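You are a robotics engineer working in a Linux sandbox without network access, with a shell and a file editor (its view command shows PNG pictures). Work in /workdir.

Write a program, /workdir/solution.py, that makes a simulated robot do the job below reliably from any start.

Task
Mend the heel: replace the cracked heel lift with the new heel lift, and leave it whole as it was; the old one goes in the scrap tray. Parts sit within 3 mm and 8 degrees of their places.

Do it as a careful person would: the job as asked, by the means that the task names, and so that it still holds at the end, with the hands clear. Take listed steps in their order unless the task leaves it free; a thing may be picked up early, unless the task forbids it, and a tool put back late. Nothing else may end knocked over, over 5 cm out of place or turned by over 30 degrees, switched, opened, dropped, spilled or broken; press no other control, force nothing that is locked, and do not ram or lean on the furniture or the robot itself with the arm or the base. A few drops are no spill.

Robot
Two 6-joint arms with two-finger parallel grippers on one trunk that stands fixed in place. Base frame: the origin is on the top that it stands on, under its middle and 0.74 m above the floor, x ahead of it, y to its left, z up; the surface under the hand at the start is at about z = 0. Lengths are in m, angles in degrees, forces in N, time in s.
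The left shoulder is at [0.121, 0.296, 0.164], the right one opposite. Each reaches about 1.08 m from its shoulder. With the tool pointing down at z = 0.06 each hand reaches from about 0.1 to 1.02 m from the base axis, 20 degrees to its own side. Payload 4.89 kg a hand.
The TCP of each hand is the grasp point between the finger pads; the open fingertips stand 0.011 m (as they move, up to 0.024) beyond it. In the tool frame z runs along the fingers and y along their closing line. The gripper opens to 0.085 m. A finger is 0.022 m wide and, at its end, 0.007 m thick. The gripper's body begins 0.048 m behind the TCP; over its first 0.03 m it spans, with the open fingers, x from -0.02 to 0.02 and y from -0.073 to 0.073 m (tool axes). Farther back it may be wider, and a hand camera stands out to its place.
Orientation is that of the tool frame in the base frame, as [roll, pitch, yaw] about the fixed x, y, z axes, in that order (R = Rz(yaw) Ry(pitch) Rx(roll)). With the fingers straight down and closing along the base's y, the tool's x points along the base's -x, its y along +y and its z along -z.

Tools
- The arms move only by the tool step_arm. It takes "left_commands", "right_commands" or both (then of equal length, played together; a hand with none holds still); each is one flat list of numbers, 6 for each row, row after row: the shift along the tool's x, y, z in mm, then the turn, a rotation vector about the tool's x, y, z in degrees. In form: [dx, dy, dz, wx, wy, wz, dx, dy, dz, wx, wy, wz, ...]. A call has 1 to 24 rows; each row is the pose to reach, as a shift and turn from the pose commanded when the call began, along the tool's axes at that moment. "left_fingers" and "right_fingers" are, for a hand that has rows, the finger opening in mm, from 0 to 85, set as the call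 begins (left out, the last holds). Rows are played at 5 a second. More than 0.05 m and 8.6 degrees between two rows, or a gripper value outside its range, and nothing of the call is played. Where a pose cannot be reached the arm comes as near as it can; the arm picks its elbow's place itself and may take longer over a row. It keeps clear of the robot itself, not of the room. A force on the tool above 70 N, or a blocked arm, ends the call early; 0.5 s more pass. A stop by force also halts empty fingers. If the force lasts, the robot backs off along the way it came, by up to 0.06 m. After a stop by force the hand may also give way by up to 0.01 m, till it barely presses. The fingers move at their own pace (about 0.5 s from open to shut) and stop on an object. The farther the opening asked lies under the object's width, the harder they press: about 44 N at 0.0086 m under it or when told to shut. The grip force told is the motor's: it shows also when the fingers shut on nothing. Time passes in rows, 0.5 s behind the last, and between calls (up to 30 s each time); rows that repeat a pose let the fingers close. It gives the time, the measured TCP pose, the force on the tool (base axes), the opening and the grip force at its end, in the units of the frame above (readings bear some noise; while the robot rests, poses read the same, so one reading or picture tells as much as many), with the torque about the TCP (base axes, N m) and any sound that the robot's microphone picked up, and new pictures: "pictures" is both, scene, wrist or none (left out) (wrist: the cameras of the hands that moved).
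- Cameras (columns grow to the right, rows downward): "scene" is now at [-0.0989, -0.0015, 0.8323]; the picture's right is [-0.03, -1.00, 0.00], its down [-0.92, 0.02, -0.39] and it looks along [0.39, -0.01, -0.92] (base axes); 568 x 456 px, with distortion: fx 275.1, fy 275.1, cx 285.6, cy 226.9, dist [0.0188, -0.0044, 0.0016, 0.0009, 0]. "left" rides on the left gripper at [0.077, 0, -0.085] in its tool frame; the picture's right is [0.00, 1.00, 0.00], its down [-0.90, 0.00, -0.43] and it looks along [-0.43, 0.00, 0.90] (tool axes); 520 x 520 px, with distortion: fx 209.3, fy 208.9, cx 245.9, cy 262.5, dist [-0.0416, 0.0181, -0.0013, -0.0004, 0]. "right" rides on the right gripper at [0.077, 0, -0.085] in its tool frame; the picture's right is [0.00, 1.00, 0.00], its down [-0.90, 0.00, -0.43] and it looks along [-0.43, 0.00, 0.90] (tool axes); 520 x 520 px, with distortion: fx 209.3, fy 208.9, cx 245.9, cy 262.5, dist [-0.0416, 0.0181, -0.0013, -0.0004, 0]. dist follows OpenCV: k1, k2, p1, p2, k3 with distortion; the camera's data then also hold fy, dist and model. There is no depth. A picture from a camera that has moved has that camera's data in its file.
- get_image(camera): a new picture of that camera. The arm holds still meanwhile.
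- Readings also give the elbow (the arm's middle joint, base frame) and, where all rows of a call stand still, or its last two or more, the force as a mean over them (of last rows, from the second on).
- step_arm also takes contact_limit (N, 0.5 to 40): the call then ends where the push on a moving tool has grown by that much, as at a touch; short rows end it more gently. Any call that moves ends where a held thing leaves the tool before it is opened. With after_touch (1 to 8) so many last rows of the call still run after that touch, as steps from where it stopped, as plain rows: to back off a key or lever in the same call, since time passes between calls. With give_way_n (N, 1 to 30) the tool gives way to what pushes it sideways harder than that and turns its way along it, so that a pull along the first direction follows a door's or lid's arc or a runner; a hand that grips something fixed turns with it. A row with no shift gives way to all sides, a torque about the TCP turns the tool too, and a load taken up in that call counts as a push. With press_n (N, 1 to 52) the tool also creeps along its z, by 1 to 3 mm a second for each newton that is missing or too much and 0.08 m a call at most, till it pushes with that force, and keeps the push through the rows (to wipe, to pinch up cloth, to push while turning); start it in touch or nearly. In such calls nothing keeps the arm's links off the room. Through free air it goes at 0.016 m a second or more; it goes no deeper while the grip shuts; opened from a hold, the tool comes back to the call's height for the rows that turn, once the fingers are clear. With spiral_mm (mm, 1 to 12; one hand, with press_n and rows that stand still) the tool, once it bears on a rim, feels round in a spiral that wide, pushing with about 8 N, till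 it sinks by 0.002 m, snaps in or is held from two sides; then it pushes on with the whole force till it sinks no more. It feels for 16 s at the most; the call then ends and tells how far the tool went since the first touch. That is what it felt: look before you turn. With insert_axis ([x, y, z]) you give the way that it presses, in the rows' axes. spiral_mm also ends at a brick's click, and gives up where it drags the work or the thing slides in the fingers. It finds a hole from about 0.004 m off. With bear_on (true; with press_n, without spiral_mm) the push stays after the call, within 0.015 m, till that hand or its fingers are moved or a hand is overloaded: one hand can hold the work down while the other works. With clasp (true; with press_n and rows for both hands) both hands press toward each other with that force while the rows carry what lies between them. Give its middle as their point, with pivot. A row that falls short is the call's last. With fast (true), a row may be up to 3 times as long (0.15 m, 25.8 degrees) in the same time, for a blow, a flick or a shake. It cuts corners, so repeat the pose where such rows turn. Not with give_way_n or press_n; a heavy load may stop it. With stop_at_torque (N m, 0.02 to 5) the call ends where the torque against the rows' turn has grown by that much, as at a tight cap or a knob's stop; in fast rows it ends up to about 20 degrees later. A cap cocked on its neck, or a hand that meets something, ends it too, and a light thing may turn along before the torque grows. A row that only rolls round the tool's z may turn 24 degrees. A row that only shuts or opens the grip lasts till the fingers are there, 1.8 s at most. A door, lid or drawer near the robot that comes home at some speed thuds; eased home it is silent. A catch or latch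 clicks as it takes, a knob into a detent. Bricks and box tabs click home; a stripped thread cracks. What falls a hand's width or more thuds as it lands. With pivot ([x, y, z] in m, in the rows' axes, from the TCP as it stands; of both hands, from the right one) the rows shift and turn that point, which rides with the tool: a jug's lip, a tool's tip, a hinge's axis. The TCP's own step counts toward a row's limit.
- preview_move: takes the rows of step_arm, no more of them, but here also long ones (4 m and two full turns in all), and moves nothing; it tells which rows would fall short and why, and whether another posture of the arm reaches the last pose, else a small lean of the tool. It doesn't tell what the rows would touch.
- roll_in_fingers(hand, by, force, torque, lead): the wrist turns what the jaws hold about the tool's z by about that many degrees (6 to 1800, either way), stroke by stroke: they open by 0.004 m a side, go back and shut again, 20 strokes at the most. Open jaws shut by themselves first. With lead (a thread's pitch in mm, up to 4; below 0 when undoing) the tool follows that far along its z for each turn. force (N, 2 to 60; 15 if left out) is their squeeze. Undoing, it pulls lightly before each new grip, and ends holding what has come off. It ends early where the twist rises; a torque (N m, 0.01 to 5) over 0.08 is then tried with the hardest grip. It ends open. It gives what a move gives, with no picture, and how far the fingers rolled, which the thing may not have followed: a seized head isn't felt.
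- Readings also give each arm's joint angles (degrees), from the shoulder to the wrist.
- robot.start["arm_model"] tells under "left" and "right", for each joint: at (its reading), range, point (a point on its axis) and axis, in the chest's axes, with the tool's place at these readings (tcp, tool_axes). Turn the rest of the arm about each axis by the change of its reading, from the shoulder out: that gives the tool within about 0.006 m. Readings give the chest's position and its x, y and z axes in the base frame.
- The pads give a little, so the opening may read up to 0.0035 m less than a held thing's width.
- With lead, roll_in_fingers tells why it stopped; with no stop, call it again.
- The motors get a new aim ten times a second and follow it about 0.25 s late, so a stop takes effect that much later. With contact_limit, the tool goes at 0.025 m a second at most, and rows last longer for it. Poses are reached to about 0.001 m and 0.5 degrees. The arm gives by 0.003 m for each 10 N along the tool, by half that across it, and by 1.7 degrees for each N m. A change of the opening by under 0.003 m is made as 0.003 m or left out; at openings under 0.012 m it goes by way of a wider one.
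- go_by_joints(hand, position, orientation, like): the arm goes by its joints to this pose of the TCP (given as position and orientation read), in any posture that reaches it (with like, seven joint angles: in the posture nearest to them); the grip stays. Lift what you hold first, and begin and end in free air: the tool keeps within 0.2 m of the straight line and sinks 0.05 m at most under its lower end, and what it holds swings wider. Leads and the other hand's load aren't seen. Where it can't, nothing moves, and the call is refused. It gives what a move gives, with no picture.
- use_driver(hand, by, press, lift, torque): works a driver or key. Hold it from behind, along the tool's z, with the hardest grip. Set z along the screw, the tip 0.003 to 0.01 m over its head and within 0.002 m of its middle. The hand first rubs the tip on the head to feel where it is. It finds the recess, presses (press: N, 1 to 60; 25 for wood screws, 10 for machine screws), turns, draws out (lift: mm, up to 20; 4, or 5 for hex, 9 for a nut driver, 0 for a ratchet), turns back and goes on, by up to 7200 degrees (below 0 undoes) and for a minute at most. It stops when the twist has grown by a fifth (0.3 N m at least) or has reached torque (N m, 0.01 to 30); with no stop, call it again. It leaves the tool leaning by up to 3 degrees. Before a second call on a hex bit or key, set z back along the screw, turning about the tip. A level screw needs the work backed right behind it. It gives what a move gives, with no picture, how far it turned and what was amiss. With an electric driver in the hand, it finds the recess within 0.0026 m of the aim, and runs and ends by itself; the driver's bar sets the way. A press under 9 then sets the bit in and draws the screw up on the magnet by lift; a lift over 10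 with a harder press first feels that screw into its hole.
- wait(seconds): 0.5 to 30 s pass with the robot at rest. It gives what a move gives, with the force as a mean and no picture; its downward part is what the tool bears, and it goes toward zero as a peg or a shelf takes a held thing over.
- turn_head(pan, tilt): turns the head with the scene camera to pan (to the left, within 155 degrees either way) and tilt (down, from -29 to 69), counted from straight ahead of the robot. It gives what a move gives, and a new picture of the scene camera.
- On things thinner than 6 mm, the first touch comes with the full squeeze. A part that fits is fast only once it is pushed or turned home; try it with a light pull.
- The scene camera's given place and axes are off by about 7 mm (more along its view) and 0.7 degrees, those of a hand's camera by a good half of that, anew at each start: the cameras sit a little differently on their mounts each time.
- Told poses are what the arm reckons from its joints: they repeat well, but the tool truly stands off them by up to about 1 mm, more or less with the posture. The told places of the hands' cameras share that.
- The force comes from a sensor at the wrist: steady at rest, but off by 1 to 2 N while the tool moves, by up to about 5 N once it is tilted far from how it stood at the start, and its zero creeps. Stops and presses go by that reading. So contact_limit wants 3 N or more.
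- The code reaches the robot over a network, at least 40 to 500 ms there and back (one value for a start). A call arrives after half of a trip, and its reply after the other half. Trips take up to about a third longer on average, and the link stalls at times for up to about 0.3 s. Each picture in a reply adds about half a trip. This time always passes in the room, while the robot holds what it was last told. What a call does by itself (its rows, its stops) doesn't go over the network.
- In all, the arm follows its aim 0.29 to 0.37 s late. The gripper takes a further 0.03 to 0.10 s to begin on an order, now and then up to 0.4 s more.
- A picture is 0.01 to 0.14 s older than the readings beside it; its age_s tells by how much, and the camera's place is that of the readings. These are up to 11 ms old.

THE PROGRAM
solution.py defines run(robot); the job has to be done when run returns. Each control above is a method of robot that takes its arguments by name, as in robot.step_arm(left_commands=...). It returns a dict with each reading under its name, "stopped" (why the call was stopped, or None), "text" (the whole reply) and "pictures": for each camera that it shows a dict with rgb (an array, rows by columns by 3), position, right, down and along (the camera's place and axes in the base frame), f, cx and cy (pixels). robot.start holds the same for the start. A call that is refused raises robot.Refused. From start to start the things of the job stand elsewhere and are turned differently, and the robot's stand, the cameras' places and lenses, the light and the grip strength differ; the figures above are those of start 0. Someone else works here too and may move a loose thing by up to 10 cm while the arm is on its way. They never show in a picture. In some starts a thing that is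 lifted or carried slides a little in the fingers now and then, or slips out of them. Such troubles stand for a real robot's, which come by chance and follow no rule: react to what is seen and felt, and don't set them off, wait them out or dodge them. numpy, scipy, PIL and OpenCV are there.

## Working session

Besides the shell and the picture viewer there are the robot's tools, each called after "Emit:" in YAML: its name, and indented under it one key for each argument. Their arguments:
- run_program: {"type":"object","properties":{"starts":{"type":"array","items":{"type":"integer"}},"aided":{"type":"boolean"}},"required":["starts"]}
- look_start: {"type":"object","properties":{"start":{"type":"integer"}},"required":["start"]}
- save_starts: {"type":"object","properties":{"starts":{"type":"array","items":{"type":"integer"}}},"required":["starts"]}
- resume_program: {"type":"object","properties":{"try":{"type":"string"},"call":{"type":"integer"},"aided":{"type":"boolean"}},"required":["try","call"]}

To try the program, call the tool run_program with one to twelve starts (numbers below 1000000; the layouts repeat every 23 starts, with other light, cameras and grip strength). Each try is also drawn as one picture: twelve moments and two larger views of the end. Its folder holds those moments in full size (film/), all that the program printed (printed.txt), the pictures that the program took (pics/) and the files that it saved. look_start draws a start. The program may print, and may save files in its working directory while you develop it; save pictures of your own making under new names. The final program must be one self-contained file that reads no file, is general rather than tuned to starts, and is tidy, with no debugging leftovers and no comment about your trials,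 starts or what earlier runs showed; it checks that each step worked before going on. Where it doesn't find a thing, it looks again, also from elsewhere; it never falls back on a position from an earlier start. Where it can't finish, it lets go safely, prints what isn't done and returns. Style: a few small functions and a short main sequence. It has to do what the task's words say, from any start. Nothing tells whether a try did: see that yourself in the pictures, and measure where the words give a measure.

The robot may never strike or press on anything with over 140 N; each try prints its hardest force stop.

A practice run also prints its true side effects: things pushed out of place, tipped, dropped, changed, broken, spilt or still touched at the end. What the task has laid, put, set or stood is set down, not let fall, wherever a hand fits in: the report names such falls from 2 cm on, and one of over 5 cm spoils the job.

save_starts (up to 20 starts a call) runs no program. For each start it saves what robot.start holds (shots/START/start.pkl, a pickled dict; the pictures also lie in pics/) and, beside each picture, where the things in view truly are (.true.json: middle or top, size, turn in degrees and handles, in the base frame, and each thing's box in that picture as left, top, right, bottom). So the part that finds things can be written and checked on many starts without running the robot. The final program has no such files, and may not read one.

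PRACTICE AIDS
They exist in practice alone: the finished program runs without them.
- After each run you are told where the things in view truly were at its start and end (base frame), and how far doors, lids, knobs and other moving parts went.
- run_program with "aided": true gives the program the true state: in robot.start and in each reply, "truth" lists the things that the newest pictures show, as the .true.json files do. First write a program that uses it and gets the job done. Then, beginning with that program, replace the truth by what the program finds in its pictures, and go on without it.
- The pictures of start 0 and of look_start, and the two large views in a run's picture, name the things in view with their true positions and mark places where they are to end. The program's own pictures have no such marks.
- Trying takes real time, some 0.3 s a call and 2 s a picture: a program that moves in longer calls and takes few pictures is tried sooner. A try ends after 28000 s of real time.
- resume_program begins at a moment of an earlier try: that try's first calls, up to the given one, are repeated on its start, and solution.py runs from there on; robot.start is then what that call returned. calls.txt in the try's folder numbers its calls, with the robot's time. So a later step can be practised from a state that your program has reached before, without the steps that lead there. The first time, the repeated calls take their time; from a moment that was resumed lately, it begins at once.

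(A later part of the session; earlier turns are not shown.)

```bash
cd /workdir && cat build.sh && ls && wc -l src/* && cat src/a_head.py src/b_see.py
```

```text
#!/bin/bash
cd /workdir; cat src/[a-f]_*.py > sol.py
if [ "$1" = final ]; then cp sol.py solution.py; else cat sol.py src/z_dev.py $1 > solution.py; fi
python3 -c "import solution" && wc -l sol.py
ar.sh
build.sh
cal.py
cal2.py
cal3.py
cal4.py
cal5.py
carve.py
ed.py
f2.py
f3.py
f4.py
feas.py
fit0.py
geo.py
lg.sh
lib0.py
m0.png
mont.py
o1
o2
odd.py
pics
runs
shots
show.py
slides.py
sol.py
sol_keep.py
solution.py
src
src_v1
src_v2
start0
t1.py
t_room.py
t_see.py
tr.py
v1.png
v1.py
v2.py
v3.py
v4.py
v5.py
v6.py
v7.py
v8.py
v9.py
w1.py
w2.py
w3.py
w4.py
w5.py
w6.py
w7.py
w8.py
x1.py
x2.py
x3.py
   83 src/a_head.py
  245 src/b_see.py
  195 src/c_room.py
  199 src/d_arm.py
  173 src/e_find.py
  347 src/f_job.py
   56 src/z_dev.py
 1298 total
"""Replace the cracked lift in the heel of a shoe that stands sole up on a last.

The heel is a stack of D-shaped plates on two pins. The plates above the cracked lift are set
aside on the mat, the cracked lift goes into the scrap tray, the stack is built up again on the
new lift, and the rubber tip is pressed home.

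Lengths are in m and angles in degrees, in the base frame.
A place is [x, y, z, yaw, pitch, roll]; a plate's is the middle of its top, x toward its flat edge.
A pose of a tool is [x, y, z, yaw, lean]; the lean is a turn about the fingers' closing line.
"""
from collections import namedtuple
from functools import cache, partial
from itertools import chain, product

import cv2
import numpy as np
from scipy import ndimage
from scipy.optimize import least_squares
from scipy.sparse.csgraph import dijkstra
from scipy.spatial.distance import cdist
from scipy.spatial.transform import Rotation

TIP, NARROW, MEDIUM = "rubber heel tip", "narrow heel lift", "medium heel lift"
CRACKED, NEW = "cracked heel lift", "new heel lift"
SHOE, TRAY, LEAFLET, MAT = "shoe", "scrap tray", "leaflet", "mat"

WIDTH = {TIP: 0.046, NARROW: 0.049, MEDIUM: 0.052, CRACKED: 0.055, NEW: 0.055}
LEVEL = {TIP: 3, NARROW: 2, MEDIUM: 1, CRACKED: 0, NEW: 0}
THICKNESS, FLARE = 0.010, 6
HEEL_HEIGHT = 0.175
PIN_LENGTH, PIN_OFFSET = 0.036, 0.0115
TRAY_HALF, TRAY_FLOOR, TRAY_RIM = (0.065, 0.055), 0.004, 0.025
LEAFLET_HALF, LEAFLET_HEIGHT = (0.21, 0.067), 0.265

# Bounds of log(red / green), log(blue / green) and log(green), counted from the mat where it is well lit.
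COLOUR = {
    MAT: ((-0.40, -0.25, -1.80), (0.18, 0.12, 0.65)),
    TRAY: ((0.42, -4.00, -1.35), (1.10, -0.56, 0.85)),
    SHOE: ((0.45, -0.60, -0.55), (0.80, -0.24, 0.65)),
    NEW: ((0.48, -0.72, -0.85), (0.85, -0.28, 0.75)),
    NARROW: ((0.24, -0.38, -0.45), (0.55, -0.09, 1.05)),
    MEDIUM: ((0.60, -0.70, -1.95), (1.40, -0.14, -0.30)),
    CRACKED: ((0.27, -0.28, -1.35), (0.60, 0.06, 0.05)),
    TIP: ((0.24, -0.22, -2.75), (0.60, 0.14, -0.45)),
}
WIDE_OPEN, SHUT = 0.085, 0.015
UP = np.array([0.0, 0.0, 1.0])


class Setback(Exception):
    """A step did not work and may be tried again."""


def wrap(angle):
    return (angle + 180.0) % 360.0 - 180.0


def place_at(x, y, z, yaw):
    return np.array([x, y, z, yaw, 0.0, 0.0])


def axes_of(place):
    return Rotation.from_euler("ZYX", place[3:], degrees=True).as_matrix()


def to_base(place, points):
    return np.asarray(points) @ axes_of(place).T + place[:3]


def shifted(place, by):
    """Places or poses, moved along the base's axes."""
    return np.concatenate([place[..., :3] + by, place[..., 3:]], axis=-1)


def best_of(findings):
    """Of pairs of a score and a place, the one that scores highest."""
    return max(findings, key=lambda finding: finding[0])


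def apart(a, b):
    return float(np.linalg.norm(a[:2] - b[:2]))


# ---------------------------------------------------------------- seeing

TABLE_CELL = 0.004
Sighting = namedtuple("Sighting", "points pixels normals found")


class View:
    """A picture with its camera; mount is the camera's shift and turn in its own axes."""

    def __init__(self, picture, mount=np.zeros(6)):
        self.picture = picture
        rgb = np.asarray(picture["rgb"], np.float32)
        self.light = cv2.GaussianBlur(128 * (rgb / 128) ** 2.2, (0, 0), 0.7)
        red, green, blue = cv2.split(np.log(cv2.GaussianBlur(rgb, (0, 0), 1.0) + 3))
        tone = np.dstack([red - green, blue - green, green])
        teal = (tone[..., 0] < -0.1) & (tone[..., 0] + tone[..., 1] < -0.22) & (tone[..., 1] < 0.07)
        mat = tone[teal] if teal.any() else tone.reshape(-1, 3)
        self.tone = tone - np.percentile(mat, (50, 50, 90), axis=0).diagonal()
        self.remount(mount)

    def remount(self, mount):
        told = np.column_stack([self.picture[axis] for axis in ("right", "down", "along")])
        self.position = self.picture["position"] + told @ mount[:3]
        self.axes = told @ Rotation.from_rotvec(mount[3:], degrees=True).as_matrix()

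    def project(self, points):
        local = (points - self.position) @ self.axes
        depth = np.maximum(local[..., 2], 1e-3)
        x, y = np.clip(local[..., 0] / depth, -2, 2), np.clip(local[..., 1] / depth, -2, 2)
        lens = self.picture
        k1, k2, p1, p2, k3 = lens.get("dist", np.zeros(5))
        r2 = np.minimum(x * x + y * y, 3.5)
        radial = 1 + r2 * (k1 + r2 * (k2 + r2 * k3))
        u = x * radial + 2 * p1 * x * y + p2 * (r2 + 2 * x * x)
        v = y * radial + 2 * p2 * x * y + p1 * (r2 + 2 * y * y)
        return np.stack([u * lens["f"] + lens["cx"], v * lens.get("fy", lens["f"]) + lens["cy"]], -1)

    def shows(self, names, grid):
        """For each name, how far its colour is seen at the points of a grid (0 to 1)."""
        pixels = self.project(grid).astype(np.float32)
        masks = [cv2.inRange(self.tone, *COLOUR[name]).astype(np.float32) / 255 for name in names]
        return [cv2.remap(mask, pixels, None, cv2.INTER_LINEAR) for mask in masks]


def level_grid(middle, half, z, cell):
    x, y = (m + cell * np.arange(-round(h / cell), round(h / cell) + 1) for m, h in zip(middle, half))
    return np.stack(np.broadcast_arrays(x[:, None], y[None, :], z), -1)


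def table_grid(z, cell=TABLE_CELL):
    return level_grid((0.35, 0.1), (0.45, 0.8), z, cell)


def plate_outline(width, x, y):
    """Signed distance from a plate's outline."""
    return np.where(x < 0, np.hypot(x, y), np.maximum(x, abs(y))) - width / 2


def box_outline(half, x, y):
    return np.maximum(abs(x) - half[0], abs(y) - half[1])


def forepart_outline(x, y):
    return (np.hypot((x - 0.148) / 0.072, y / 0.045) - 1) * 0.05


def stencil(outline, extent, yaw, cell):
    """Weights that add up to 1/2 inside an outline and to -1/2 in a band around it."""
    local = level_grid((0, 0), (extent, extent), 0.0, cell) @ axes_of(place_at(0, 0, 0, yaw))
    distance = outline(local[..., 0], local[..., 1])
    inside = np.clip(-distance / 0.004, 0, 1) * (distance > -0.03)
    around = np.clip(distance / 0.004, 0, 1) * (distance < 0.011)
    return (inside / inside.sum() - around / around.sum()).astype(np.float32) / 2


def best_match(grid, layers, extent, yaws):
    """Score and place at which outlines best fit their evidence; layers pairs the two."""
    cell = grid[1, 0, 0] - grid[0, 0, 0]
    best = (-np.inf, None)
    for yaw in yaws:
        score = np.mean([cv2.filter2D(evidence, -1, stencil(outline, extent, yaw, cell),
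                                      borderType=cv2.BORDER_REPLICATE)
                         for evidence, outline in layers], axis=0)
        peak = np.unravel_index(score.argmax(), score.shape)
        if score[peak] > best[0]:
            best = (float(score[peak]), place_at(*grid[peak], yaw))
    return best


def evidence_of(view, name, grid):
    """1 where a thing's colour is seen, -1 on bare ground, near 0 where it may be hidden."""
    own, mat, tray = view.shows((name, MAT, TRAY), grid)
    return own - (1 - own) * (0.2 + 0.8 * np.maximum(mat, tray))


def match_shoe(view):
    grid = table_grid(HEEL_HEIGHT - 0.005)
    tip = 2 * view.shows([TIP], grid)[0] - 1
    layers = [(tip, partial(plate_outline, WIDTH[TIP])), (evidence_of(view, SHOE, grid), forepart_outline)]
    return best_match(grid, layers, 0.24, range(-180, 180, 5))


def match_tray(view):
    grid = table_grid(TRAY_RIM)
    layers = [(evidence_of(view, TRAY, grid), partial(box_outline, TRAY_HALF))]
    return best_match(grid, layers, 0.105, range(-90, 90, 5))


def match_leaflet(bare):
    """The leaflet stands ahead of the robot, facing it, and hides a long box of the mat from all sides."""
    grid = table_grid(0.0)
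    on_both_sides = np.maximum.accumulate(bare, axis=1) * np.maximum.accumulate(bare[:, ::-1], axis=1)[:, ::-1]
    evidence = (1 - 2 * bare) * on_both_sides * (grid[..., 0] > 0.2)
    return best_match(grid, [(evidence, partial(box_outline, LEAFLET_HALF))], 0.24, range(-150, -29, 2))


def match_plate(view, name, grid, yaws=range(-180, 180, 10), taken=()):
    """Best match for a plate on a grid, leaving out the places that other plates have taken."""
    evidence = evidence_of(view, name, grid)
    for other in taken:
        evidence[np.linalg.norm(grid - other[:3], axis=-1) < 0.022] = -1
    return best_match(grid, [(evidence, partial(plate_outline, WIDTH[name]))], 0.055, yaws)


def plate_rim(width):
    """Points along the top edge of a plate, and their outward directions."""
    arc = np.radians(np.linspace(90, 270, 31))
    round_end = np.column_stack([np.cos(arc), np.sin(arc)])
    sides = [(along, side) for side in (1, -1) for along in np.linspace(0.08, 0.9, 10)]
    flat_end = [(1, across) for across in np.linspace(-0.88, 0.88, 18)]
    points = np.vstack([round_end, sides, flat_end]) * width / 2
    outward = np.vstack([round_end, [(0, side) for _, side in sides], [(1, 0)] * len(flat_end)])
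    return np.pad(points, ((0, 0), (0, 1))), np.pad(outward, ((0, 0), (0, 1)))


def plate_edges(name, opening=1.0, overturned=False):
    """The upper and lower edge of a plate, whose wall flares; between the fingers it may be squeezed."""
    squeeze = (1, min((opening + 0.0002) / WIDTH[name], 1), 1)
    (top, outward), (underside, _) = plate_rim(WIDTH[name] - 0.0023), plate_rim(WIDTH[name] + 0.0002)
    upper, lower = (underside, top) if overturned else (top, underside)
    return np.array([upper, lower - THICKNESS * UP]) * squeeze, outward


def cross_sections(view, edges, place, reach):
    """Short lines of pixels that cross a plate's edges outward, their colours, and how wide its wall looks."""
    points, outward = edges
    pixels = view.project(to_base(place, points))
    along = view.project(to_base(place, points + 1e-4 * np.cross(UP, outward))) - pixels
    normals = along[..., ::-1] * (-1, 1) / (np.linalg.norm(along, axis=-1, keepdims=True) + 1e-12)
    lines = pixels[:, :, None] + np.arange(-reach - 2, reach + 2.01, 0.125)[:, None] * normals[:, :, None]
    colours = [cv2.remap(view.light, edge, None, cv2.INTER_CUBIC, borderMode=cv2.BORDER_REPLICATE)
               for edge in lines.astype(np.float32)]
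    return lines, np.array(colours), np.sum((pixels[1] - pixels[0]) * normals[0], axis=-1)


def sharpest_steps(points, lines, profiles):
    sharpness = np.linalg.norm(ndimage.gaussian_filter1d(profiles, 4, axis=1, order=1)[:, 16:-16], axis=2)
    peak = sharpness.argmax(axis=1)
    grain = 0.025 * np.sqrt(abs(profiles.mean(axis=(1, 2))))
    found = (peak > 0) & (peak < sharpness.shape[1] - 1) & (sharpness.max(axis=1) > grain)
    return Sighting(points, lines[np.arange(len(peak)), 16 + peak], lines[:, 8] - lines[:, 0], found)


def find_edges(view, edges, place, reach):
    """The sharpest change of colour within reach pixels of each visible point of a plate's edges."""
    lines, colours, wall = cross_sections(view, edges, place, reach)
    distinct = np.array([(wall < 1) | (wall > 3), wall > 3])
    vivid = colours - 0.6 * colours.mean(axis=-1, keepdims=True)
    return sharpest_steps(edges[0][distinct], lines[distinct], vivid[distinct])


def find_silhouette(view, edges, place, reach):
    """Where a dark plate first gives way to something lighter, within reach pixels of its outline."""
    lines, colours, wall = cross_sections(view, edges, place, reach)
    outermost = np.array([wall < 0, wall >= 0])
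    lightest_yet = np.maximum.accumulate(colours[..., 1:2], axis=2)
    return sharpest_steps(edges[0][outermost], lines[outermost], lightest_yet[outermost])


def edge_errors(view, place, sighting):
    offsets = view.project(to_base(place, sighting.points)) - sighting.pixels
    return np.sum(offsets * sighting.normals, axis=1) * sighting.found


def softened(errors, scale):
    """Errors reshaped so that stray ones count for little in a least-squares fit."""
    return np.sign(errors) * scale * np.sqrt(np.log1p((errors / scale) ** 2))


def fit_plate(view, edges, guess, freedom, find=find_edges, reaches=(4, 3, 2, 1.5)):
    """Fit a plate's place to its edges; also gives the share of them that agrees.

    freedom tells how far the plate may be off the guess along its own axes and in its angles.
    """
    def moved(change):
        return np.r_[to_base(guess, change[:3] * freedom[:3]), guess[3:] + change[3:] * freedom[3:]]

    change = np.zeros(6)
    for reach in reaches:
        sighting = find(view, edges, moved(change), reach)
        change = least_squares(lambda c: np.r_[softened(edge_errors(view, moved(c), sighting), reach / 3), c],
                               change, xtol=1e-3, ftol=1e-4).x
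    agrees = sighting.found & (abs(edge_errors(view, moved(change), sighting)) < 0.8)
    return float(agrees.mean()), moved(change)


def shows_holes(view, place):
    """Whether two dark pin holes are seen where a plate at this place has them."""
    points = [[(x, y, 0) for y in (0, 0.004, -0.004)] for x in (PIN_OFFSET, -PIN_OFFSET)]
    pixels = view.project(to_base(place, points)).astype(np.float32)
    light = cv2.remap(view.light, pixels, None, cv2.INTER_LINEAR).sum(axis=2)
    return np.all(light[:, 0] < 0.7 * light[:, 1:].min(axis=1))


def plate_fits(view, edges, guesses, freedom):
    """Score and place of a fit from each guess."""
    fits = [fit_plate(view, edges, guess, freedom) for guess in guesses]
    return [(share + 0.15 * shows_holes(view, place), place) for share, place in fits]


def calibrate(views, places, height):
    """The camera's mount and the tip's place, from its height and its place in each of several views."""
    spread = np.array([0.004, 0.004, 0.008, 0.4, 0.4, 0.4, 0.01])  # of the mount and of the tip's size

    def tip(unknown):
        for view in views:
            view.remount(unknown[:6])
        return place_at(unknown[7], unknown[8], height, unknown[9])

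    def errors(unknown):
        place, size = tip(unknown), (1 + unknown[6], 1 + unknown[6], 1)
        return np.concatenate([edge_errors(view, place, sighting._replace(points=sighting.points * size))
                               for view, sighting in zip(views, sightings)])

    unknown = np.r_[0 * spread, places[-1][[0, 1, 3]]]
    for scale in (10, 1, 0.5):
        sightings = [find_silhouette(view, plate_edges(TIP), place, 3) for view, place in zip(views, places)]
        unknown = least_squares(lambda u: np.r_[softened(errors(u), scale), u[:7] / spread],
                                unknown, x_scale=np.r_[spread, 0.005, 0.005, 1.0]).x
        places = [tip(unknown)] * len(views)
    if np.mean(abs(errors(unknown))) > 0.5:
        raise Setback("the views of the heel do not agree")
    return unknown[:6], places[0]
```

```bash
cd /workdir && cat src/c_room.py src/d_arm.py
```

```text
# ---------------------------------------------------------------- keeping clear

UPPER_ARM, FOREARM, SIDE_OFFSET, WRIST_LINK, HAND_LENGTH = 0.425, 0.392, 0.134, 0.100, 0.242
TRAVEL = np.array([1, 1, 1, 0.002, 0.004])  # how far the hand sweeps for each unit of a pose
Box = namedtuple("Box", "middle axes half rounding")


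def box_on(place, middle, half, rounding=0.0, pitch=0.0, roll=0.0):
    return Box(to_base(place, middle), axes_of(np.r_[place[:4], pitch, roll]), np.array(half), rounding)


def on_mat(place):
    return place_at(place[0], place[1], 0.0, place[3])


def fixed_boxes():
    """The robot's head post, and bounds that keep the arms off the walls to the right and ahead."""
    origin = place_at(0, 0, 0, 0)
    return [box_on(origin, (0, 0, -0.02), (0, 0, 0.045), 0.062),
            box_on(origin, (-0.03, 0, 0.112), (0.097, 0.025, 0.014), 0.012),
            box_on(origin, (-0.06, 0, 0.45), (0, 0, 0.36), 0.036, pitch=-9),
            box_on(origin, (-0.12, 0, 0.83), (0, 0, 0), 0.11),
            box_on(origin, (0, -1.525, 0), (2, 1, 2)), box_on(origin, (1.72, 0, 0), (1, 2, 2))]


def shoe_boxes(heel):
    foot = on_mat(heel)
    return [box_on(foot, (0.022, 0, 0.004), (0.04, 0.04, 0.002), 0.006),
            box_on(foot, (0.022, 0, 0.04), (0, 0, 0.04), 0.022),
            box_on(foot, (0.008, 0, 0.105), (0.028, 0.013, 0.008), 0.02),
            box_on(foot, (0, 0, 0.15), (0.014, 0.002, 0.022)),
            box_on(foot, (0.09, 0, 0.132), (0.042, 0.03, 0.017), 0.01, pitch=-26),
            box_on(foot, (0.148, 0, 0.15), (0.027, 0.038, 0.015), 0.01),
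            box_on(foot, (0.188, 0, 0.156), (0.019, 0.024, 0.008), 0.01)]


def tray_boxes(tray):
    (a, b), h = TRAY_HALF, TRAY_RIM / 2
    walls = [((s * a, 0, h), (0.002, b, h)) for s in (1, -1)] + [((0, s * b, h), (a, 0.002, h)) for s in (1, -1)]
    return [box_on(on_mat(tray), middle, half) for middle, half in walls]


def leaflet_boxes(leaflet):
    (a, b), h = LEAFLET_HALF, LEAFLET_HEIGHT / 2
    slope = np.degrees(np.arctan2(h, b))
    return [box_on(on_mat(leaflet), (0, 0, h), (a, np.hypot(b, h), 0), 0.012, roll=slope),
            box_on(on_mat(leaflet), (0, 0.03, 0), (a, b + 0.03, 0), 0.012)]


def boxes_of(name, place):
    if name in WIDTH:
        return [box_on(place, -THICKNESS / 2 * UP, (WIDTH[name] / 2, WIDTH[name] / 2, THICKNESS / 2))]
    return {SHOE: shoe_boxes, TRAY: tray_boxes, LEAFLET: leaflet_boxes}[name](place)


def tool_axes(poses):
    poses = np.asarray(poses, float)
    angles = np.stack([poses[..., 3], 180 + poses[..., 4]], -1)
    return Rotation.from_euler("ZY", angles.reshape(-1, 2), degrees=True).as_matrix().reshape(*poses.shape[:-1], 3, 3)


def backed_off(poses, by=0.04):
    return shifted(poses, -by * tool_axes(poses)[..., 2])


def finger_reach(opening):
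    """How far the fingertips stand beyond the TCP; they swing forward as they close."""
    return np.sqrt(0.0572 ** 2 - (opening / 2 - 0.0055) ** 2) - 0.0327


def hand_balls(opening):
    """Rows of x, y, z (tool frame) and radius that cover the hand."""
    gap, tip = opening / 2, finger_reach(opening)
    finger = [(x, gap + 0.0035, tip - 0.004, 0.005) for x in (-0.007, 0.007)]
    finger += [(0, gap + 0.004, tip - back, 0.013) for back in (0.018, 0.034)]
    finger += [(0, gap + 0.016, tip - 0.054, 0.02), (0, gap, tip - 0.06, 0.022), (0, 0.054, -0.07, 0.021)]
    balls = [(x, side * y, z, radius) for x, y, z, radius in finger for side in (1, -1)]
    balls += [(0, 0, z, 0.04) for z in (-0.08, -0.105, -0.13, -0.155, -0.18)]
    balls += [(0.083, 0, -0.097, 0.025), (0.055, 0, -0.11, 0.016), (-0.037, 0, -0.1, 0.03)]
    return np.array(balls)


def arm_balls(arm, poses):
    """Balls that cover the upper arm, forearm and wrist at each pose, and the joints' slack as a gap."""
    axes = tool_axes(poses)
    wrist = poses[:, :3] - HAND_LENGTH * axes[:, :, 2]
    radius, bearing = arm.bearing(wrist)
    ahead = np.column_stack([np.cos(bearing), np.sin(bearing), 0 * bearing])
    aside = arm.sense * np.cross(ahead, UP)
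    link = arm.sense * np.cross(aside, axes[:, :, 2])
    link /= np.linalg.norm(link, axis=1, keepdims=True)
    cuff = wrist - WRIST_LINK * link - SIDE_OFFSET * aside
    out, high = np.sum((cuff - arm.base) * ahead, axis=1), cuff[:, 2] - arm.base[2]
    span = np.hypot(out, high)
    rise = np.arctan2(high, out) + np.arccos(np.clip(
        (UPPER_ARM ** 2 + span ** 2 - FOREARM ** 2) / (2 * UPPER_ARM * span), -1, 1))
    elbow = arm.base + UPPER_ARM * (np.cos(rise)[:, None] * ahead + np.sin(rise)[:, None] * UP)
    twist_left = np.arccos(np.clip(np.sum(axes[:, :, 0] * link, axis=1), -1, 1))
    slack = np.min([4 * (span - 0.155), 4 * (0.812 - span), 2 * (radius - 0.19), (2.75 - rise) / 2,
                    (twist_left - 0.11) / 4], axis=0)

    def rod(start, end, count, thickness):
        return [np.column_stack([start + t * (end - start), np.full(len(poses), thickness)])
                for t in np.linspace(0, 1, count)]

    base = arm.base + 0 * aside
    links = (rod(base - 0.14 * UP, base, 3, 0.085) + rod(base, base + 0.15 * aside, 4, 0.08)
             + rod(base + 0.138 * aside, elbow + 0.138 * aside, 9, 0.066),
             rod(elbow + 0.02 * aside, elbow + 0.15 * aside, 4, 0.064) + rod(elbow, cuff, 9, 0.052),
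             rod(cuff, cuff, 1, 0.068) + rod(cuff + 0.04 * aside, cuff + SIDE_OFFSET * aside, 3, 0.058)
             + rod(wrist - 0.115 * link, wrist, 4, 0.058) + rod(wrist - 0.02 * axes[:, :, 2], wrist, 1, 0.05))
    return [np.stack(balls, 1) for balls in links], slack


def placed(hand, poses):
    middles = poses[:, None, :3] + hand[:, :3] @ tool_axes(poses).transpose(0, 2, 1)
    return np.dstack([middles, np.broadcast_to(hand[:, 3], middles.shape[:2])])


def gap_between(balls, others):
    a, b = balls[..., :3], others[..., :3].transpose(0, 2, 1)
    squares = np.sum(a * a, axis=2, keepdims=True) + np.sum(b * b, axis=1, keepdims=True) - 2 * a @ b
    return (np.sqrt(abs(squares)) - balls[:, :, None, 3] - others[:, None, :, 3]).min(axis=(1, 2))


def gap_to_box(balls, box):
    beyond = abs((balls[..., :3] - box.middle) @ box.axes) - box.half
    return (np.linalg.norm(np.maximum(beyond, 0), axis=-1) - box.rounding - balls[..., 3]).min(axis=-1)


def clearances(arm, other, boxes, hand, poses):
    """The gaps that the arm leaves at each pose (rows) to each obstacle (columns)."""
    (upper_arm, forearm, wrist), slack = arm_balls(arm, poses)
    hand = placed(hand, poses)
    moving = np.hstack([forearm, wrist, hand])
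    bulky = moving[:, moving[0, :, 3] > 0.015]
    other_arm = np.hstack(arm_balls(other, other.pose[None])[0] + [placed(hand_balls(WIDE_OPEN), other.pose[None])])
    return np.column_stack([gap_to_box(moving, box) for box in boxes] + [
        slack, (bulky[..., 2] - bulky[..., 3]).min(axis=1),
        gap_between(hand, np.hstack([upper_arm, forearm])), gap_between(moving, other_arm)])


def ways_out(pose):
    backed = [backed_off(pose, by) for by in ((0, 0.06, 0.12) if abs(pose[4]) > 8 else (0,))]
    return backed[1:] + [np.r_[p[:2], z, p[3:]] for p in backed for z in (0.09, 0.24, 0.34, 0.44) if z > p[2] + 0.01]


def leg_costs(nodes, shunned):
    """For each two nodes, the length of the leg between them; stretches over shunned boxes count extra."""
    below = np.linspace(nodes[:, None, None, :4], nodes[None, :, None, :4], 12) * (1, 1, 0, 0)
    gaps = [gap_to_box(below + (0, 0, box.middle[2], 0.03), box) for box in shunned]
    share = np.mean(np.min(gaps, axis=0) < 0, axis=0) if shunned else 0
    return cdist(nodes * TRAVEL, nodes * TRAVEL) * (1 + 4 * share) + 0.05


def shortest_route(nodes, cost, leg_is_clear):
    """The nodes on the way from the first node to the second, or None."""
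    clear = cache(lambda a, b: leg_is_clear(nodes[a], nodes[b]))
    for _ in range(600):
        before = dijkstra(cost, indices=0, return_predecessors=True)[1]
        if before[1] < 0:
            break
        route = [1]
        while route[0] != 0:
            route.insert(0, before[route[0]])
        blocked = next((leg for leg in zip(route, route[1:]) if not clear(*leg)), None)
        if blocked is None:
            return list(nodes[route[1:]])
        cost[blocked] = 0
    return None


def poses_along(start, goal):
    return np.linspace(start, goal, 2 + int(np.linalg.norm((goal - start) * TRAVEL) / 0.015))


def plan_path(gaps_at, start, goal, shunned):
    """Poses that lead from start to goal in straight legs, with as much room as can be had."""
    between = [np.r_[x, y, z, (start[3:] + goal[3:]) / 2] for x, y, z in
               product(np.arange(0.1, 0.5, 0.09), np.arange(-0.25, 0.7, 0.15), (0.24, 0.34, 0.44, 0.6))]
    nodes = np.array([start, goal] + ways_out(start) + ways_out(goal) + between)
    at_ends = gaps_at(nodes[:2])

    def roomy(poses, margin):
        near_ends = at_ends - 0.003 + 0.2 * cdist(poses * TRAVEL, nodes[:2] * TRAVEL)[..., None]
        return np.all(gaps_at(poses) >= np.minimum(margin, near_ends.min(axis=1)), axis=1)

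    for margin in (0.025, 0.012, 0.004):
        usable = nodes[roomy(nodes, margin)]
        route = shortest_route(usable, leg_costs(usable, shunned), lambda a, b: roomy(poses_along(a, b), margin).all())
        if route:
            return route
    raise Setback("the arm has no clear way")


# ---------------------------------------------------------------- moving

Grip = namedtuple("Grip", "turn lean")  # at turn 0 the hand's camera is over the plate's flat end
Load = namedtuple("Load", "name grip")
UPRIGHT = Grip(0, 0)
GIVE = 0.00042  # of the arm along the tool, for each newton


def tip_pose(point, yaw, lean, opening):
    """The tool pose whose fingertips are over a point and reach down to its height."""
    pose = np.r_[point, yaw, lean]
    axes, reach = tool_axes(pose), finger_reach(opening)
    middle, lowest = (axes @ (-0.011 * side, 0, reach) for side in (np.clip(lean / 45, -1, 1), np.sign(lean)))
    return shifted(pose, -np.r_[middle[:2], lowest[2]])


def grip_poses(name, places, grip):
    """The tool poses that hold a plate by its sides, the fingertips just above its underside."""
    toward_flat_end = 0 if grip.turn % 180 else 0.003
    hold = tip_pose((toward_flat_end, 0, 0.002 - THICKNESS), 180 + grip.turn, grip.lean, WIDTH[name])
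    x, y, z, yaw = np.moveaxis(places[..., :4], -1, 0)
    aside = complex(*hold[:2]) * np.exp(1j * np.radians(yaw))
    return np.stack([x + aside.real, y + aside.imag, z + hold[2], yaw + hold[3], 0 * z + hold[4]], -1)


def load_balls(load):
    """Balls in the tool frame that cover a held plate."""
    pose = grip_poses(load.name, place_at(0, 0, THICKNESS / 2, 0), load.grip)
    rim = plate_rim(WIDTH[load.name] - 0.007)[0][::4]
    return np.pad((rim - pose[:3]) @ tool_axes(pose), ((0, 0), (0, 1)), constant_values=0.006)


class Arm:
    def __init__(self, robot, side):
        self.robot, self.side, self.reply = robot, side, robot.start
        self.sense = 1 if side == "left" else -1
        self.base = np.add(robot.start["chest position"], robot.start["arm_model"][side]["point"][0])
        self.mount = np.zeros(6)
        self.load = None
        self.haven = None  # the pose in free air from which the hand has gone close to things

    def read(self, what):
        return np.array(self.reply[f"{self.side}_{what}"])

    def bearing(self, wrist):
        """A wrist's distance from the arm's base axis, and the heading of the arm for it."""
        x, y = (wrist - self.base)[..., :2].T
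        radius = np.maximum(np.hypot(x, y), SIDE_OFFSET)
        return radius, np.arctan2(y, x) + self.sense * np.arcsin(SIDE_OFFSET / radius)

    def unwound(self, poses):
        """The same poses, with their yaw counted so that the last joint stays within its range."""
        poses = np.array(poses, float)
        heading = np.degrees(self.bearing(backed_off(poses, HAND_LENGTH)[..., :3])[1])
        poses[..., 3] = heading + wrap(poses[..., 3] - heading)
        return poses

    def way_to(self, poses):
        return np.linalg.norm((self.unwound(poses) - self.pose) * TRAVEL, axis=-1)

    @property
    def axes(self):
        return Rotation.from_euler("xyz", self.read("orientation"), degrees=True).as_matrix()

    @property
    def pose(self):
        axes = self.axes
        yaw, lean = np.arctan2(-axes[0, 1], axes[1, 1]), np.arctan2(axes[2, 0], -axes[2, 2])
        return self.unwound(np.r_[self.read("position"), np.degrees([yaw, lean])])

    @property
    def opening(self):
        return float(np.clip(self.read("opening"), 0, WIDE_OPEN))

    def has_lost_load(self):
        return self.load and self.opening < WIDTH[self.load.name] - 0.008

    def look(self):
        return View(self.robot.get_image(camera=self.side)["pictures"][self.side], self.mount)

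    def play(self, rows, opening=None, **options):
        """One call of step_arm; gives why it stopped early, if it did."""
        options[f"{self.side}_commands"] = np.ravel(rows).tolist()
        if opening is not None:
            options[f"{self.side}_fingers"] = 1000 * min(opening, WIDE_OPEN)
        self.reply = self.robot.step_arm(**options)
        if self.has_lost_load():
            raise Setback(f"the {self.load.name} has left the fingers")
        return self.reply["stopped"]

    def stay(self, rows=2, **options):
        return self.play(np.zeros((rows, 6)), **options)

    def rows_to(self, poses):
        turns = Rotation.from_matrix(self.axes.T @ tool_axes(poses)).as_rotvec(degrees=True)
        return np.column_stack([1000 * (poses[:, :3] - self.read("position")) @ self.axes, turns])

    def move(self, goal, stride=0.035, **options):
        """Go straight to a pose; gives why the arm stopped on the way, if it did."""
        goal = self.unwound(goal)
        for _ in range(8):
            way = goal - self.pose
            count = int(max(np.linalg.norm(way[:3]) / stride, np.linalg.norm(way[3:]) / 7)) + 1
            stopped = self.play(self.rows_to(np.linspace(self.pose, goal, count + 1)[1:25]), **options)
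            if stopped and "left the tool" in stopped and not self.load:
                continue
            if stopped or count <= 24:
                return stopped
        return "the arm does not get on"

    def reach(self, goal, **options):
        stopped = self.move(goal, **options)
        if stopped or self.way_to(goal) > 0.012:
            raise Setback(f"the {self.side} hand fell short ({stopped or 'out of reach'})")

    def feel(self, height, force=4, stride=0.0015):
        """Go slowly up or down to a height until something resists; tells whether it did."""
        return bool(self.move(np.r_[self.pose[:2], height, self.pose[3:]], stride, contact_limit=force))

    def press(self, forces, **options):
        """Push along the tool with rising force and ease off again; tells whether something snapped home."""
        idle = self.read("force")[2]
        for force in forces:
            stopped = self.stay(8, press_n=force, **options)
            snapped = any("snap" in line for line in self.reply["text"].splitlines() if line.startswith("heard"))
            if stopped or snapped:
                break
        self.play([0, 0, -1000 * GIVE * max(self.read("force")[2] - idle, 0), 0, 0, 0])
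        return snapped


class Bench:
    """The working arm, the idle one, and what is known of the things around them."""

    def __init__(self, robot):
        self.robot = robot
        self.arm, self.idle = Arm(robot, "left"), Arm(robot, "right")
        self.places = {}  # the shoe's place is that of the tip on a whole heel
        self.lost = set()  # things that have to be looked for before they are handled
        self.overturned = dict.fromkeys(WIDTH, False)
        self.bare = np.zeros(table_grid(0.0).shape[:2], np.float32)

    def seat(self, name):
        """A plate's place in the heel."""
        return shifted(self.places[SHOE], (LEVEL[name] - LEVEL[TIP]) * THICKNESS * UP)

    def over_pins(self):
        """The place of a plate that hangs just clear of the pins."""
        return shifted(self.seat(NEW), (PIN_LENGTH + 0.012) * UP)

    def in_tray(self, place):
        tray = self.places[TRAY]
        x, y, z = (place[:3] - tray[:3]) @ axes_of(tray)
        return box_outline(TRAY_HALF, x, y) < -0.015 and z < 0

    def open_mat(self, name, places):
        """How far the mat is free for the named plate around each of the places; below 0 where it is not."""
        grid, bare = table_grid(0.0), self.bare > 0.5
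        for other in sorted(self.places.keys() - {SHOE, LEAFLET}, key=lambda other: other != name):
            radius = 0.085 if other == TRAY else 0.045
            bare[np.linalg.norm(grid - self.places[other][:3], axis=-1) < radius] = other == name
        bare = np.pad(bare, 1)
        free = ndimage.distance_transform_edt(bare, TABLE_CELL) - ndimage.distance_transform_edt(~bare, TABLE_CELL)
        cells = np.moveaxis(places[..., :2] - grid[0, 0, :2], -1, 0) / TABLE_CELL + 1
        return ndimage.map_coordinates(free, cells, order=1)

    def boxes(self, but=None):
        held = self.arm.load and self.arm.load.name
        boxes = [box for name, place in self.places.items() if name not in (held, but) for box in boxes_of(name, place)]
        unknown_table = [box_on(place_at(0, 0, 0, 0), (0, 0, 0), (2, 2, LEAFLET_HEIGHT))]
        return fixed_boxes() + (boxes or unknown_table)

    def room(self, opening, poses, but=None, approach=(0, 0.04)):
        """The least gap that the arm leaves at each pose and on the last of its way there."""
        gaps = [clearances(self.arm, self.idle, self.boxes(but), hand_balls(opening),
                           backed_off(poses, by).reshape(-1, 5)) for by in approach]
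        return np.min(gaps, axis=(0, 2)).reshape(poses.shape[:-1])


def follow_path(arm, other, boxes, goal, shunned=()):
    """Go to a pose around the obstacles; where it is narrow, go slowly and stop at a touch."""
    hand = np.vstack([hand_balls(arm.opening)] + ([load_balls(arm.load)] if arm.load else []))
    for pose in plan_path(partial(clearances, arm, other, boxes, hand), arm.pose, arm.unwound(goal), shunned):
        swept = placed(hand, poses_along(arm.pose, pose)[1:])
        narrow = min(gap_to_box(swept, box).min() for box in boxes) < 0.01
        arm.haven = arm.pose if narrow else None
        arm.reach(pose, **(dict(stride=0.01, contact_limit=12) if narrow else {}))
    arm.haven = goal


def travel(bench, goal):
    """Bring the working hand to a pose; a load is carried around the shoe rather than over it."""
    follow_path(bench.arm, bench.idle, bench.boxes(), goal, shoe_boxes(bench.places[SHOE]) if bench.arm.load else ())


def park_idle_arm(bench):
    follow_path(bench.idle, bench.arm, bench.boxes(), np.array([0.105, -0.125, 0.70, 40, 0]))
```

```bash
cd /workdir && cat src/e_find.py
```

```text
# ---------------------------------------------------------------- finding

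TABLE_SPOTS = np.array([(0.42, 0.50), (0.40, 0.15), (0.40, -0.15), (0.20, -0.18), (0.22, 0.10)])
CAMERA = (0.077, 0, -0.085)
SURE, PLAUSIBLE, FAINT = 0.78, 0.62, 0.4  # scores of a sighting

# Where the rubber tip is to be in the tool frame, and the tool's turn, to see it from many sides.
HEEL_VIEWS = [((0.04, 0, 0.09), -140), ((0.02, 0, 0.04), -140), ((0.06, 0.08, 0.06), -70), ((0.11, 0, 0.06), -70),
              ((0.06, -0.08, 0.06), -70), ((0.03, 0.07, 0.06), 0), ((-0.05, 0, 0.15), 0), ((0, 0, 0.04), 0)]


def viewpoints(bench, spot):
    """Poses from which the hand's camera faces a spot; open views and short ways come first."""
    def cost(pose):
        camera = pose[:3] + tool_axes(pose) @ CAMERA
        line_of_sight = np.linspace(np.r_[spot[:2], 0, 0.04], np.r_[camera, 0], 25)[6:]
        hidden = min(gap_to_box(line_of_sight, box) for box in boxes) < 0
        return hidden + pose[2] + arm.way_to(pose)

    arm, boxes = bench.arm, bench.boxes()
    above = [np.r_[spot[:2], z, arm.pose[3] + turn, 0] for z in (0.24, 0.34) for turn in range(0, 360, 45)]
    poses = np.array([shifted(pose, by * tool_axes(pose)[:, 0]) for pose in above for by in (0, 0.08)])
    return sorted(poses[bench.room(WIDE_OPEN, poses) > 0.025], key=cost)


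def look_around(bench, spots, each=1):
    """Yield views of the given spots from above, noting where the mat is bare."""
    for spot in spots:
        for pose in viewpoints(bench, spot)[:4 * each:4]:
            travel(bench, pose)
            view = bench.arm.look()
            bench.bare = np.maximum(bench.bare, view.shows([MAT], table_grid(0.0))[0])
            yield view


def survey(bench):
    """Find the shoe and the leaflet, and see roughly where the tray and the new lift lie."""
    park_idle_arm(bench)
    views = [*map(View, bench.robot.start["pictures"].values()), *look_around(bench, TABLE_SPOTS)]
    match_new = partial(match_plate, name=NEW, grid=table_grid(THICKNESS / 2))
    matches = {SHOE: best_of(map(match_shoe, views)), TRAY: best_of(map(match_tray, views)),
               NEW: best_of(map(match_new, views)), LEAFLET: match_leaflet(bench.bare)}
    if matches[SHOE][0] < PLAUSIBLE:
        raise Setback(f"the {SHOE} is not seen")
    bench.places = {name: place for name, (_, place) in matches.items()}
    bench.lost = {TRAY, NEW}


def sight_tip(view, near):
    """The rubber tip's place on the heel as this view has it, or None."""
    grid = level_grid(near[:2], (0.06, 0.06), HEEL_HEIGHT - 0.003, 0.001)
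    blob = match_plate(view, TIP, grid, near[3] + np.arange(-12, 13, 3))[1]
    share, place = fit_plate(view, plate_edges(TIP), shifted(blob, 0.003 * UP), (0.01, 0.01, 0.01, 10, 0, 0),
                             find_silhouette, reaches=(10, 6, 4, 3))
    return place if share > 0.7 else None


def touch_top(bench):
    """Bring the shut fingertips down on the rubber tip; gives the height at which they meet it."""
    arm, top = bench.arm, bench.places[SHOE]
    pose = tip_pose(top[:3], top[3] + 180, 0, SHUT)
    travel(bench, backed_off(pose, 0.025))
    arm.stay(opening=SHUT)
    arm.reach(backed_off(pose, 0.012), stride=0.005, contact_limit=8)
    if not arm.feel(pose[2] - 0.009, stride=0.001):
        raise Setback("the top of the heel is not felt")
    return arm.pose[2] - finger_reach(SHUT)


def gauge_heel(bench):
    """Measure the heel's place from several sides, and with it how the hand's camera sits."""
    arm, views, places = bench.arm, [], []
    arm.stay(1, opening=WIDE_OPEN)
    for offset, turn in HEEL_VIEWS:
        heel = bench.places[SHOE]
        pose = np.r_[heel[:2], HEEL_HEIGHT, heel[3] + 180 + turn, 0]
        pose = shifted(pose, -tool_axes(pose) @ offset)
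        if bench.room(WIDE_OPEN, pose) < 0.015:
            continue
        travel(bench, pose)
        view = arm.look()
        place = sight_tip(view, heel)
        if place is not None:
            views.append(view)
            places.append(place)
            bench.places[SHOE] = place_at(*np.median(places, axis=0)[:2], HEEL_HEIGHT, place[3])
    if len(views) < 5:
        raise Setback(f"the {TIP} is not seen from enough sides")
    arm.mount, bench.places[SHOE] = calibrate(views, places, touch_top(bench))
    bench.places.update({name: bench.seat(name) for name in (TIP, NARROW, MEDIUM, CRACKED)})


def on_heel(place):
    return place[2] > HEEL_HEIGHT / 2


def sight_lying(bench, view, name, grid, overturned=False):
    """Score and place of a plate that lies on the mat or in the tray, within a grid."""
    taken = [bench.places[other] for other in WIDTH.keys() - bench.lost - {name}]
    score, blob = match_plate(view, name, grid, taken=taken)
    height = THICKNESS + TRAY_FLOOR * bench.in_tray(blob)
    guesses = [place_at(*blob[:2], height, blob[3] + turn) for turn in (0, 90, 180, 270)]
    edges = plate_edges(name, overturned=overturned)
    share, place = best_of(plate_fits(view, edges, guesses, (0.01, 0.01, 0, 20, 0, 0)))
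    return min(2 * score, (score + share) / 2), place


def sight_on_pins(bench, view, name):
    """Score and place of a plate that is somewhere on the pins."""
    seat = bench.seat(name)
    guesses = [shifted(seat, rise * UP) for rise in np.arange(0, bench.over_pins()[2] - seat[2] - 0.01, 0.004)]
    share, place = best_of(plate_fits(view, plate_edges(name), guesses, (0.002, 0.002, 0.004, 2, 0, 0)))
    score = view.shows([name], level_grid(place[:2], (0.015, 0.015), place[2], 0.002))[0].mean()
    return min(2 * score, share - 0.1), place


def sight_anywhere(bench, view, name):
    if name == TRAY:
        return match_tray(view)
    lying = sight_lying(bench, view, name, table_grid(THICKNESS / 2, 0.003))
    return best_of([lying, sight_on_pins(bench, view, name)]) if on_heel(bench.places[name]) else lying


def locate(bench, name):
    """A thing's place. A lost one is looked for where it last was, then all over the table."""
    if name in bench.lost:
        last = bench.places[name]
        found = (PLAUSIBLE, last if on_heel(last) else None)
        elsewhere = sorted(TABLE_SPOTS, key=partial(apart, last))
        for view in chain(look_around(bench, [last], each=2), look_around(bench, elsewhere)):
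            found = best_of([found, sight_anywhere(bench, view, name)])
            if found[0] > SURE:
                break
        if found[1] is None:
            raise Setback(f"the {name} is not seen")
        bench.places[name] = found[1]
        bench.lost.discard(name)
    return bench.places[name]


def plate_still_there(bench, name):
    """Look at a lying plate from close by; tells whether it is where it was expected.

    It also notes which face is up: a lift's underside is the wider one, the tip's has the holes.
    """
    expected, view = bench.places[name], bench.arm.look()
    grid = level_grid(expected[:2], (0.15, 0.15), expected[2] - THICKNESS / 2, 0.0015)
    right_way_up, overturned = (sight_lying(bench, view, name, grid, flag) for flag in (False, True))
    score, place = best_of([right_way_up, overturned])
    if score < (FAINT if apart(place, expected) < 0.015 else SURE):
        bench.lost.add(name)
        return False
    bench.places[name] = place
    bench.overturned[name] = shows_holes(view, place) if name == TIP else score > right_way_up[0] + 0.04
    return apart(place, expected) < 0.005 and abs(wrap(place[3] - expected[3])) < 6


def tray_still_there(bench):
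    """Look at the tray from close by, where the hand hides a good part of it."""
    score, place = match_tray(bench.arm.look())
    return score > FAINT and apart(place, bench.places[TRAY]) < 0.015


def sight_load(arm, expected):
    """The place of the held plate, which may have slid along the pads or tipped between them."""
    guesses = [np.r_[to_base(expected, (along, 0, 0)), expected[3:]] for along in np.linspace(-0.009, 0.009, 7)]
    fits = plate_fits(arm.look(), plate_edges(arm.load.name, arm.opening), guesses, (0.01, 0.002, 0.003, 2, 5, 0))
    score, place = best_of((share - 15 * np.linalg.norm((place - expected)[:3]), place) for share, place in fits)
    if abs(place[4] + arm.pose[4]) < 3.5:
        place[4] = -arm.pose[4]
    return place if score > 0.52 else None
```

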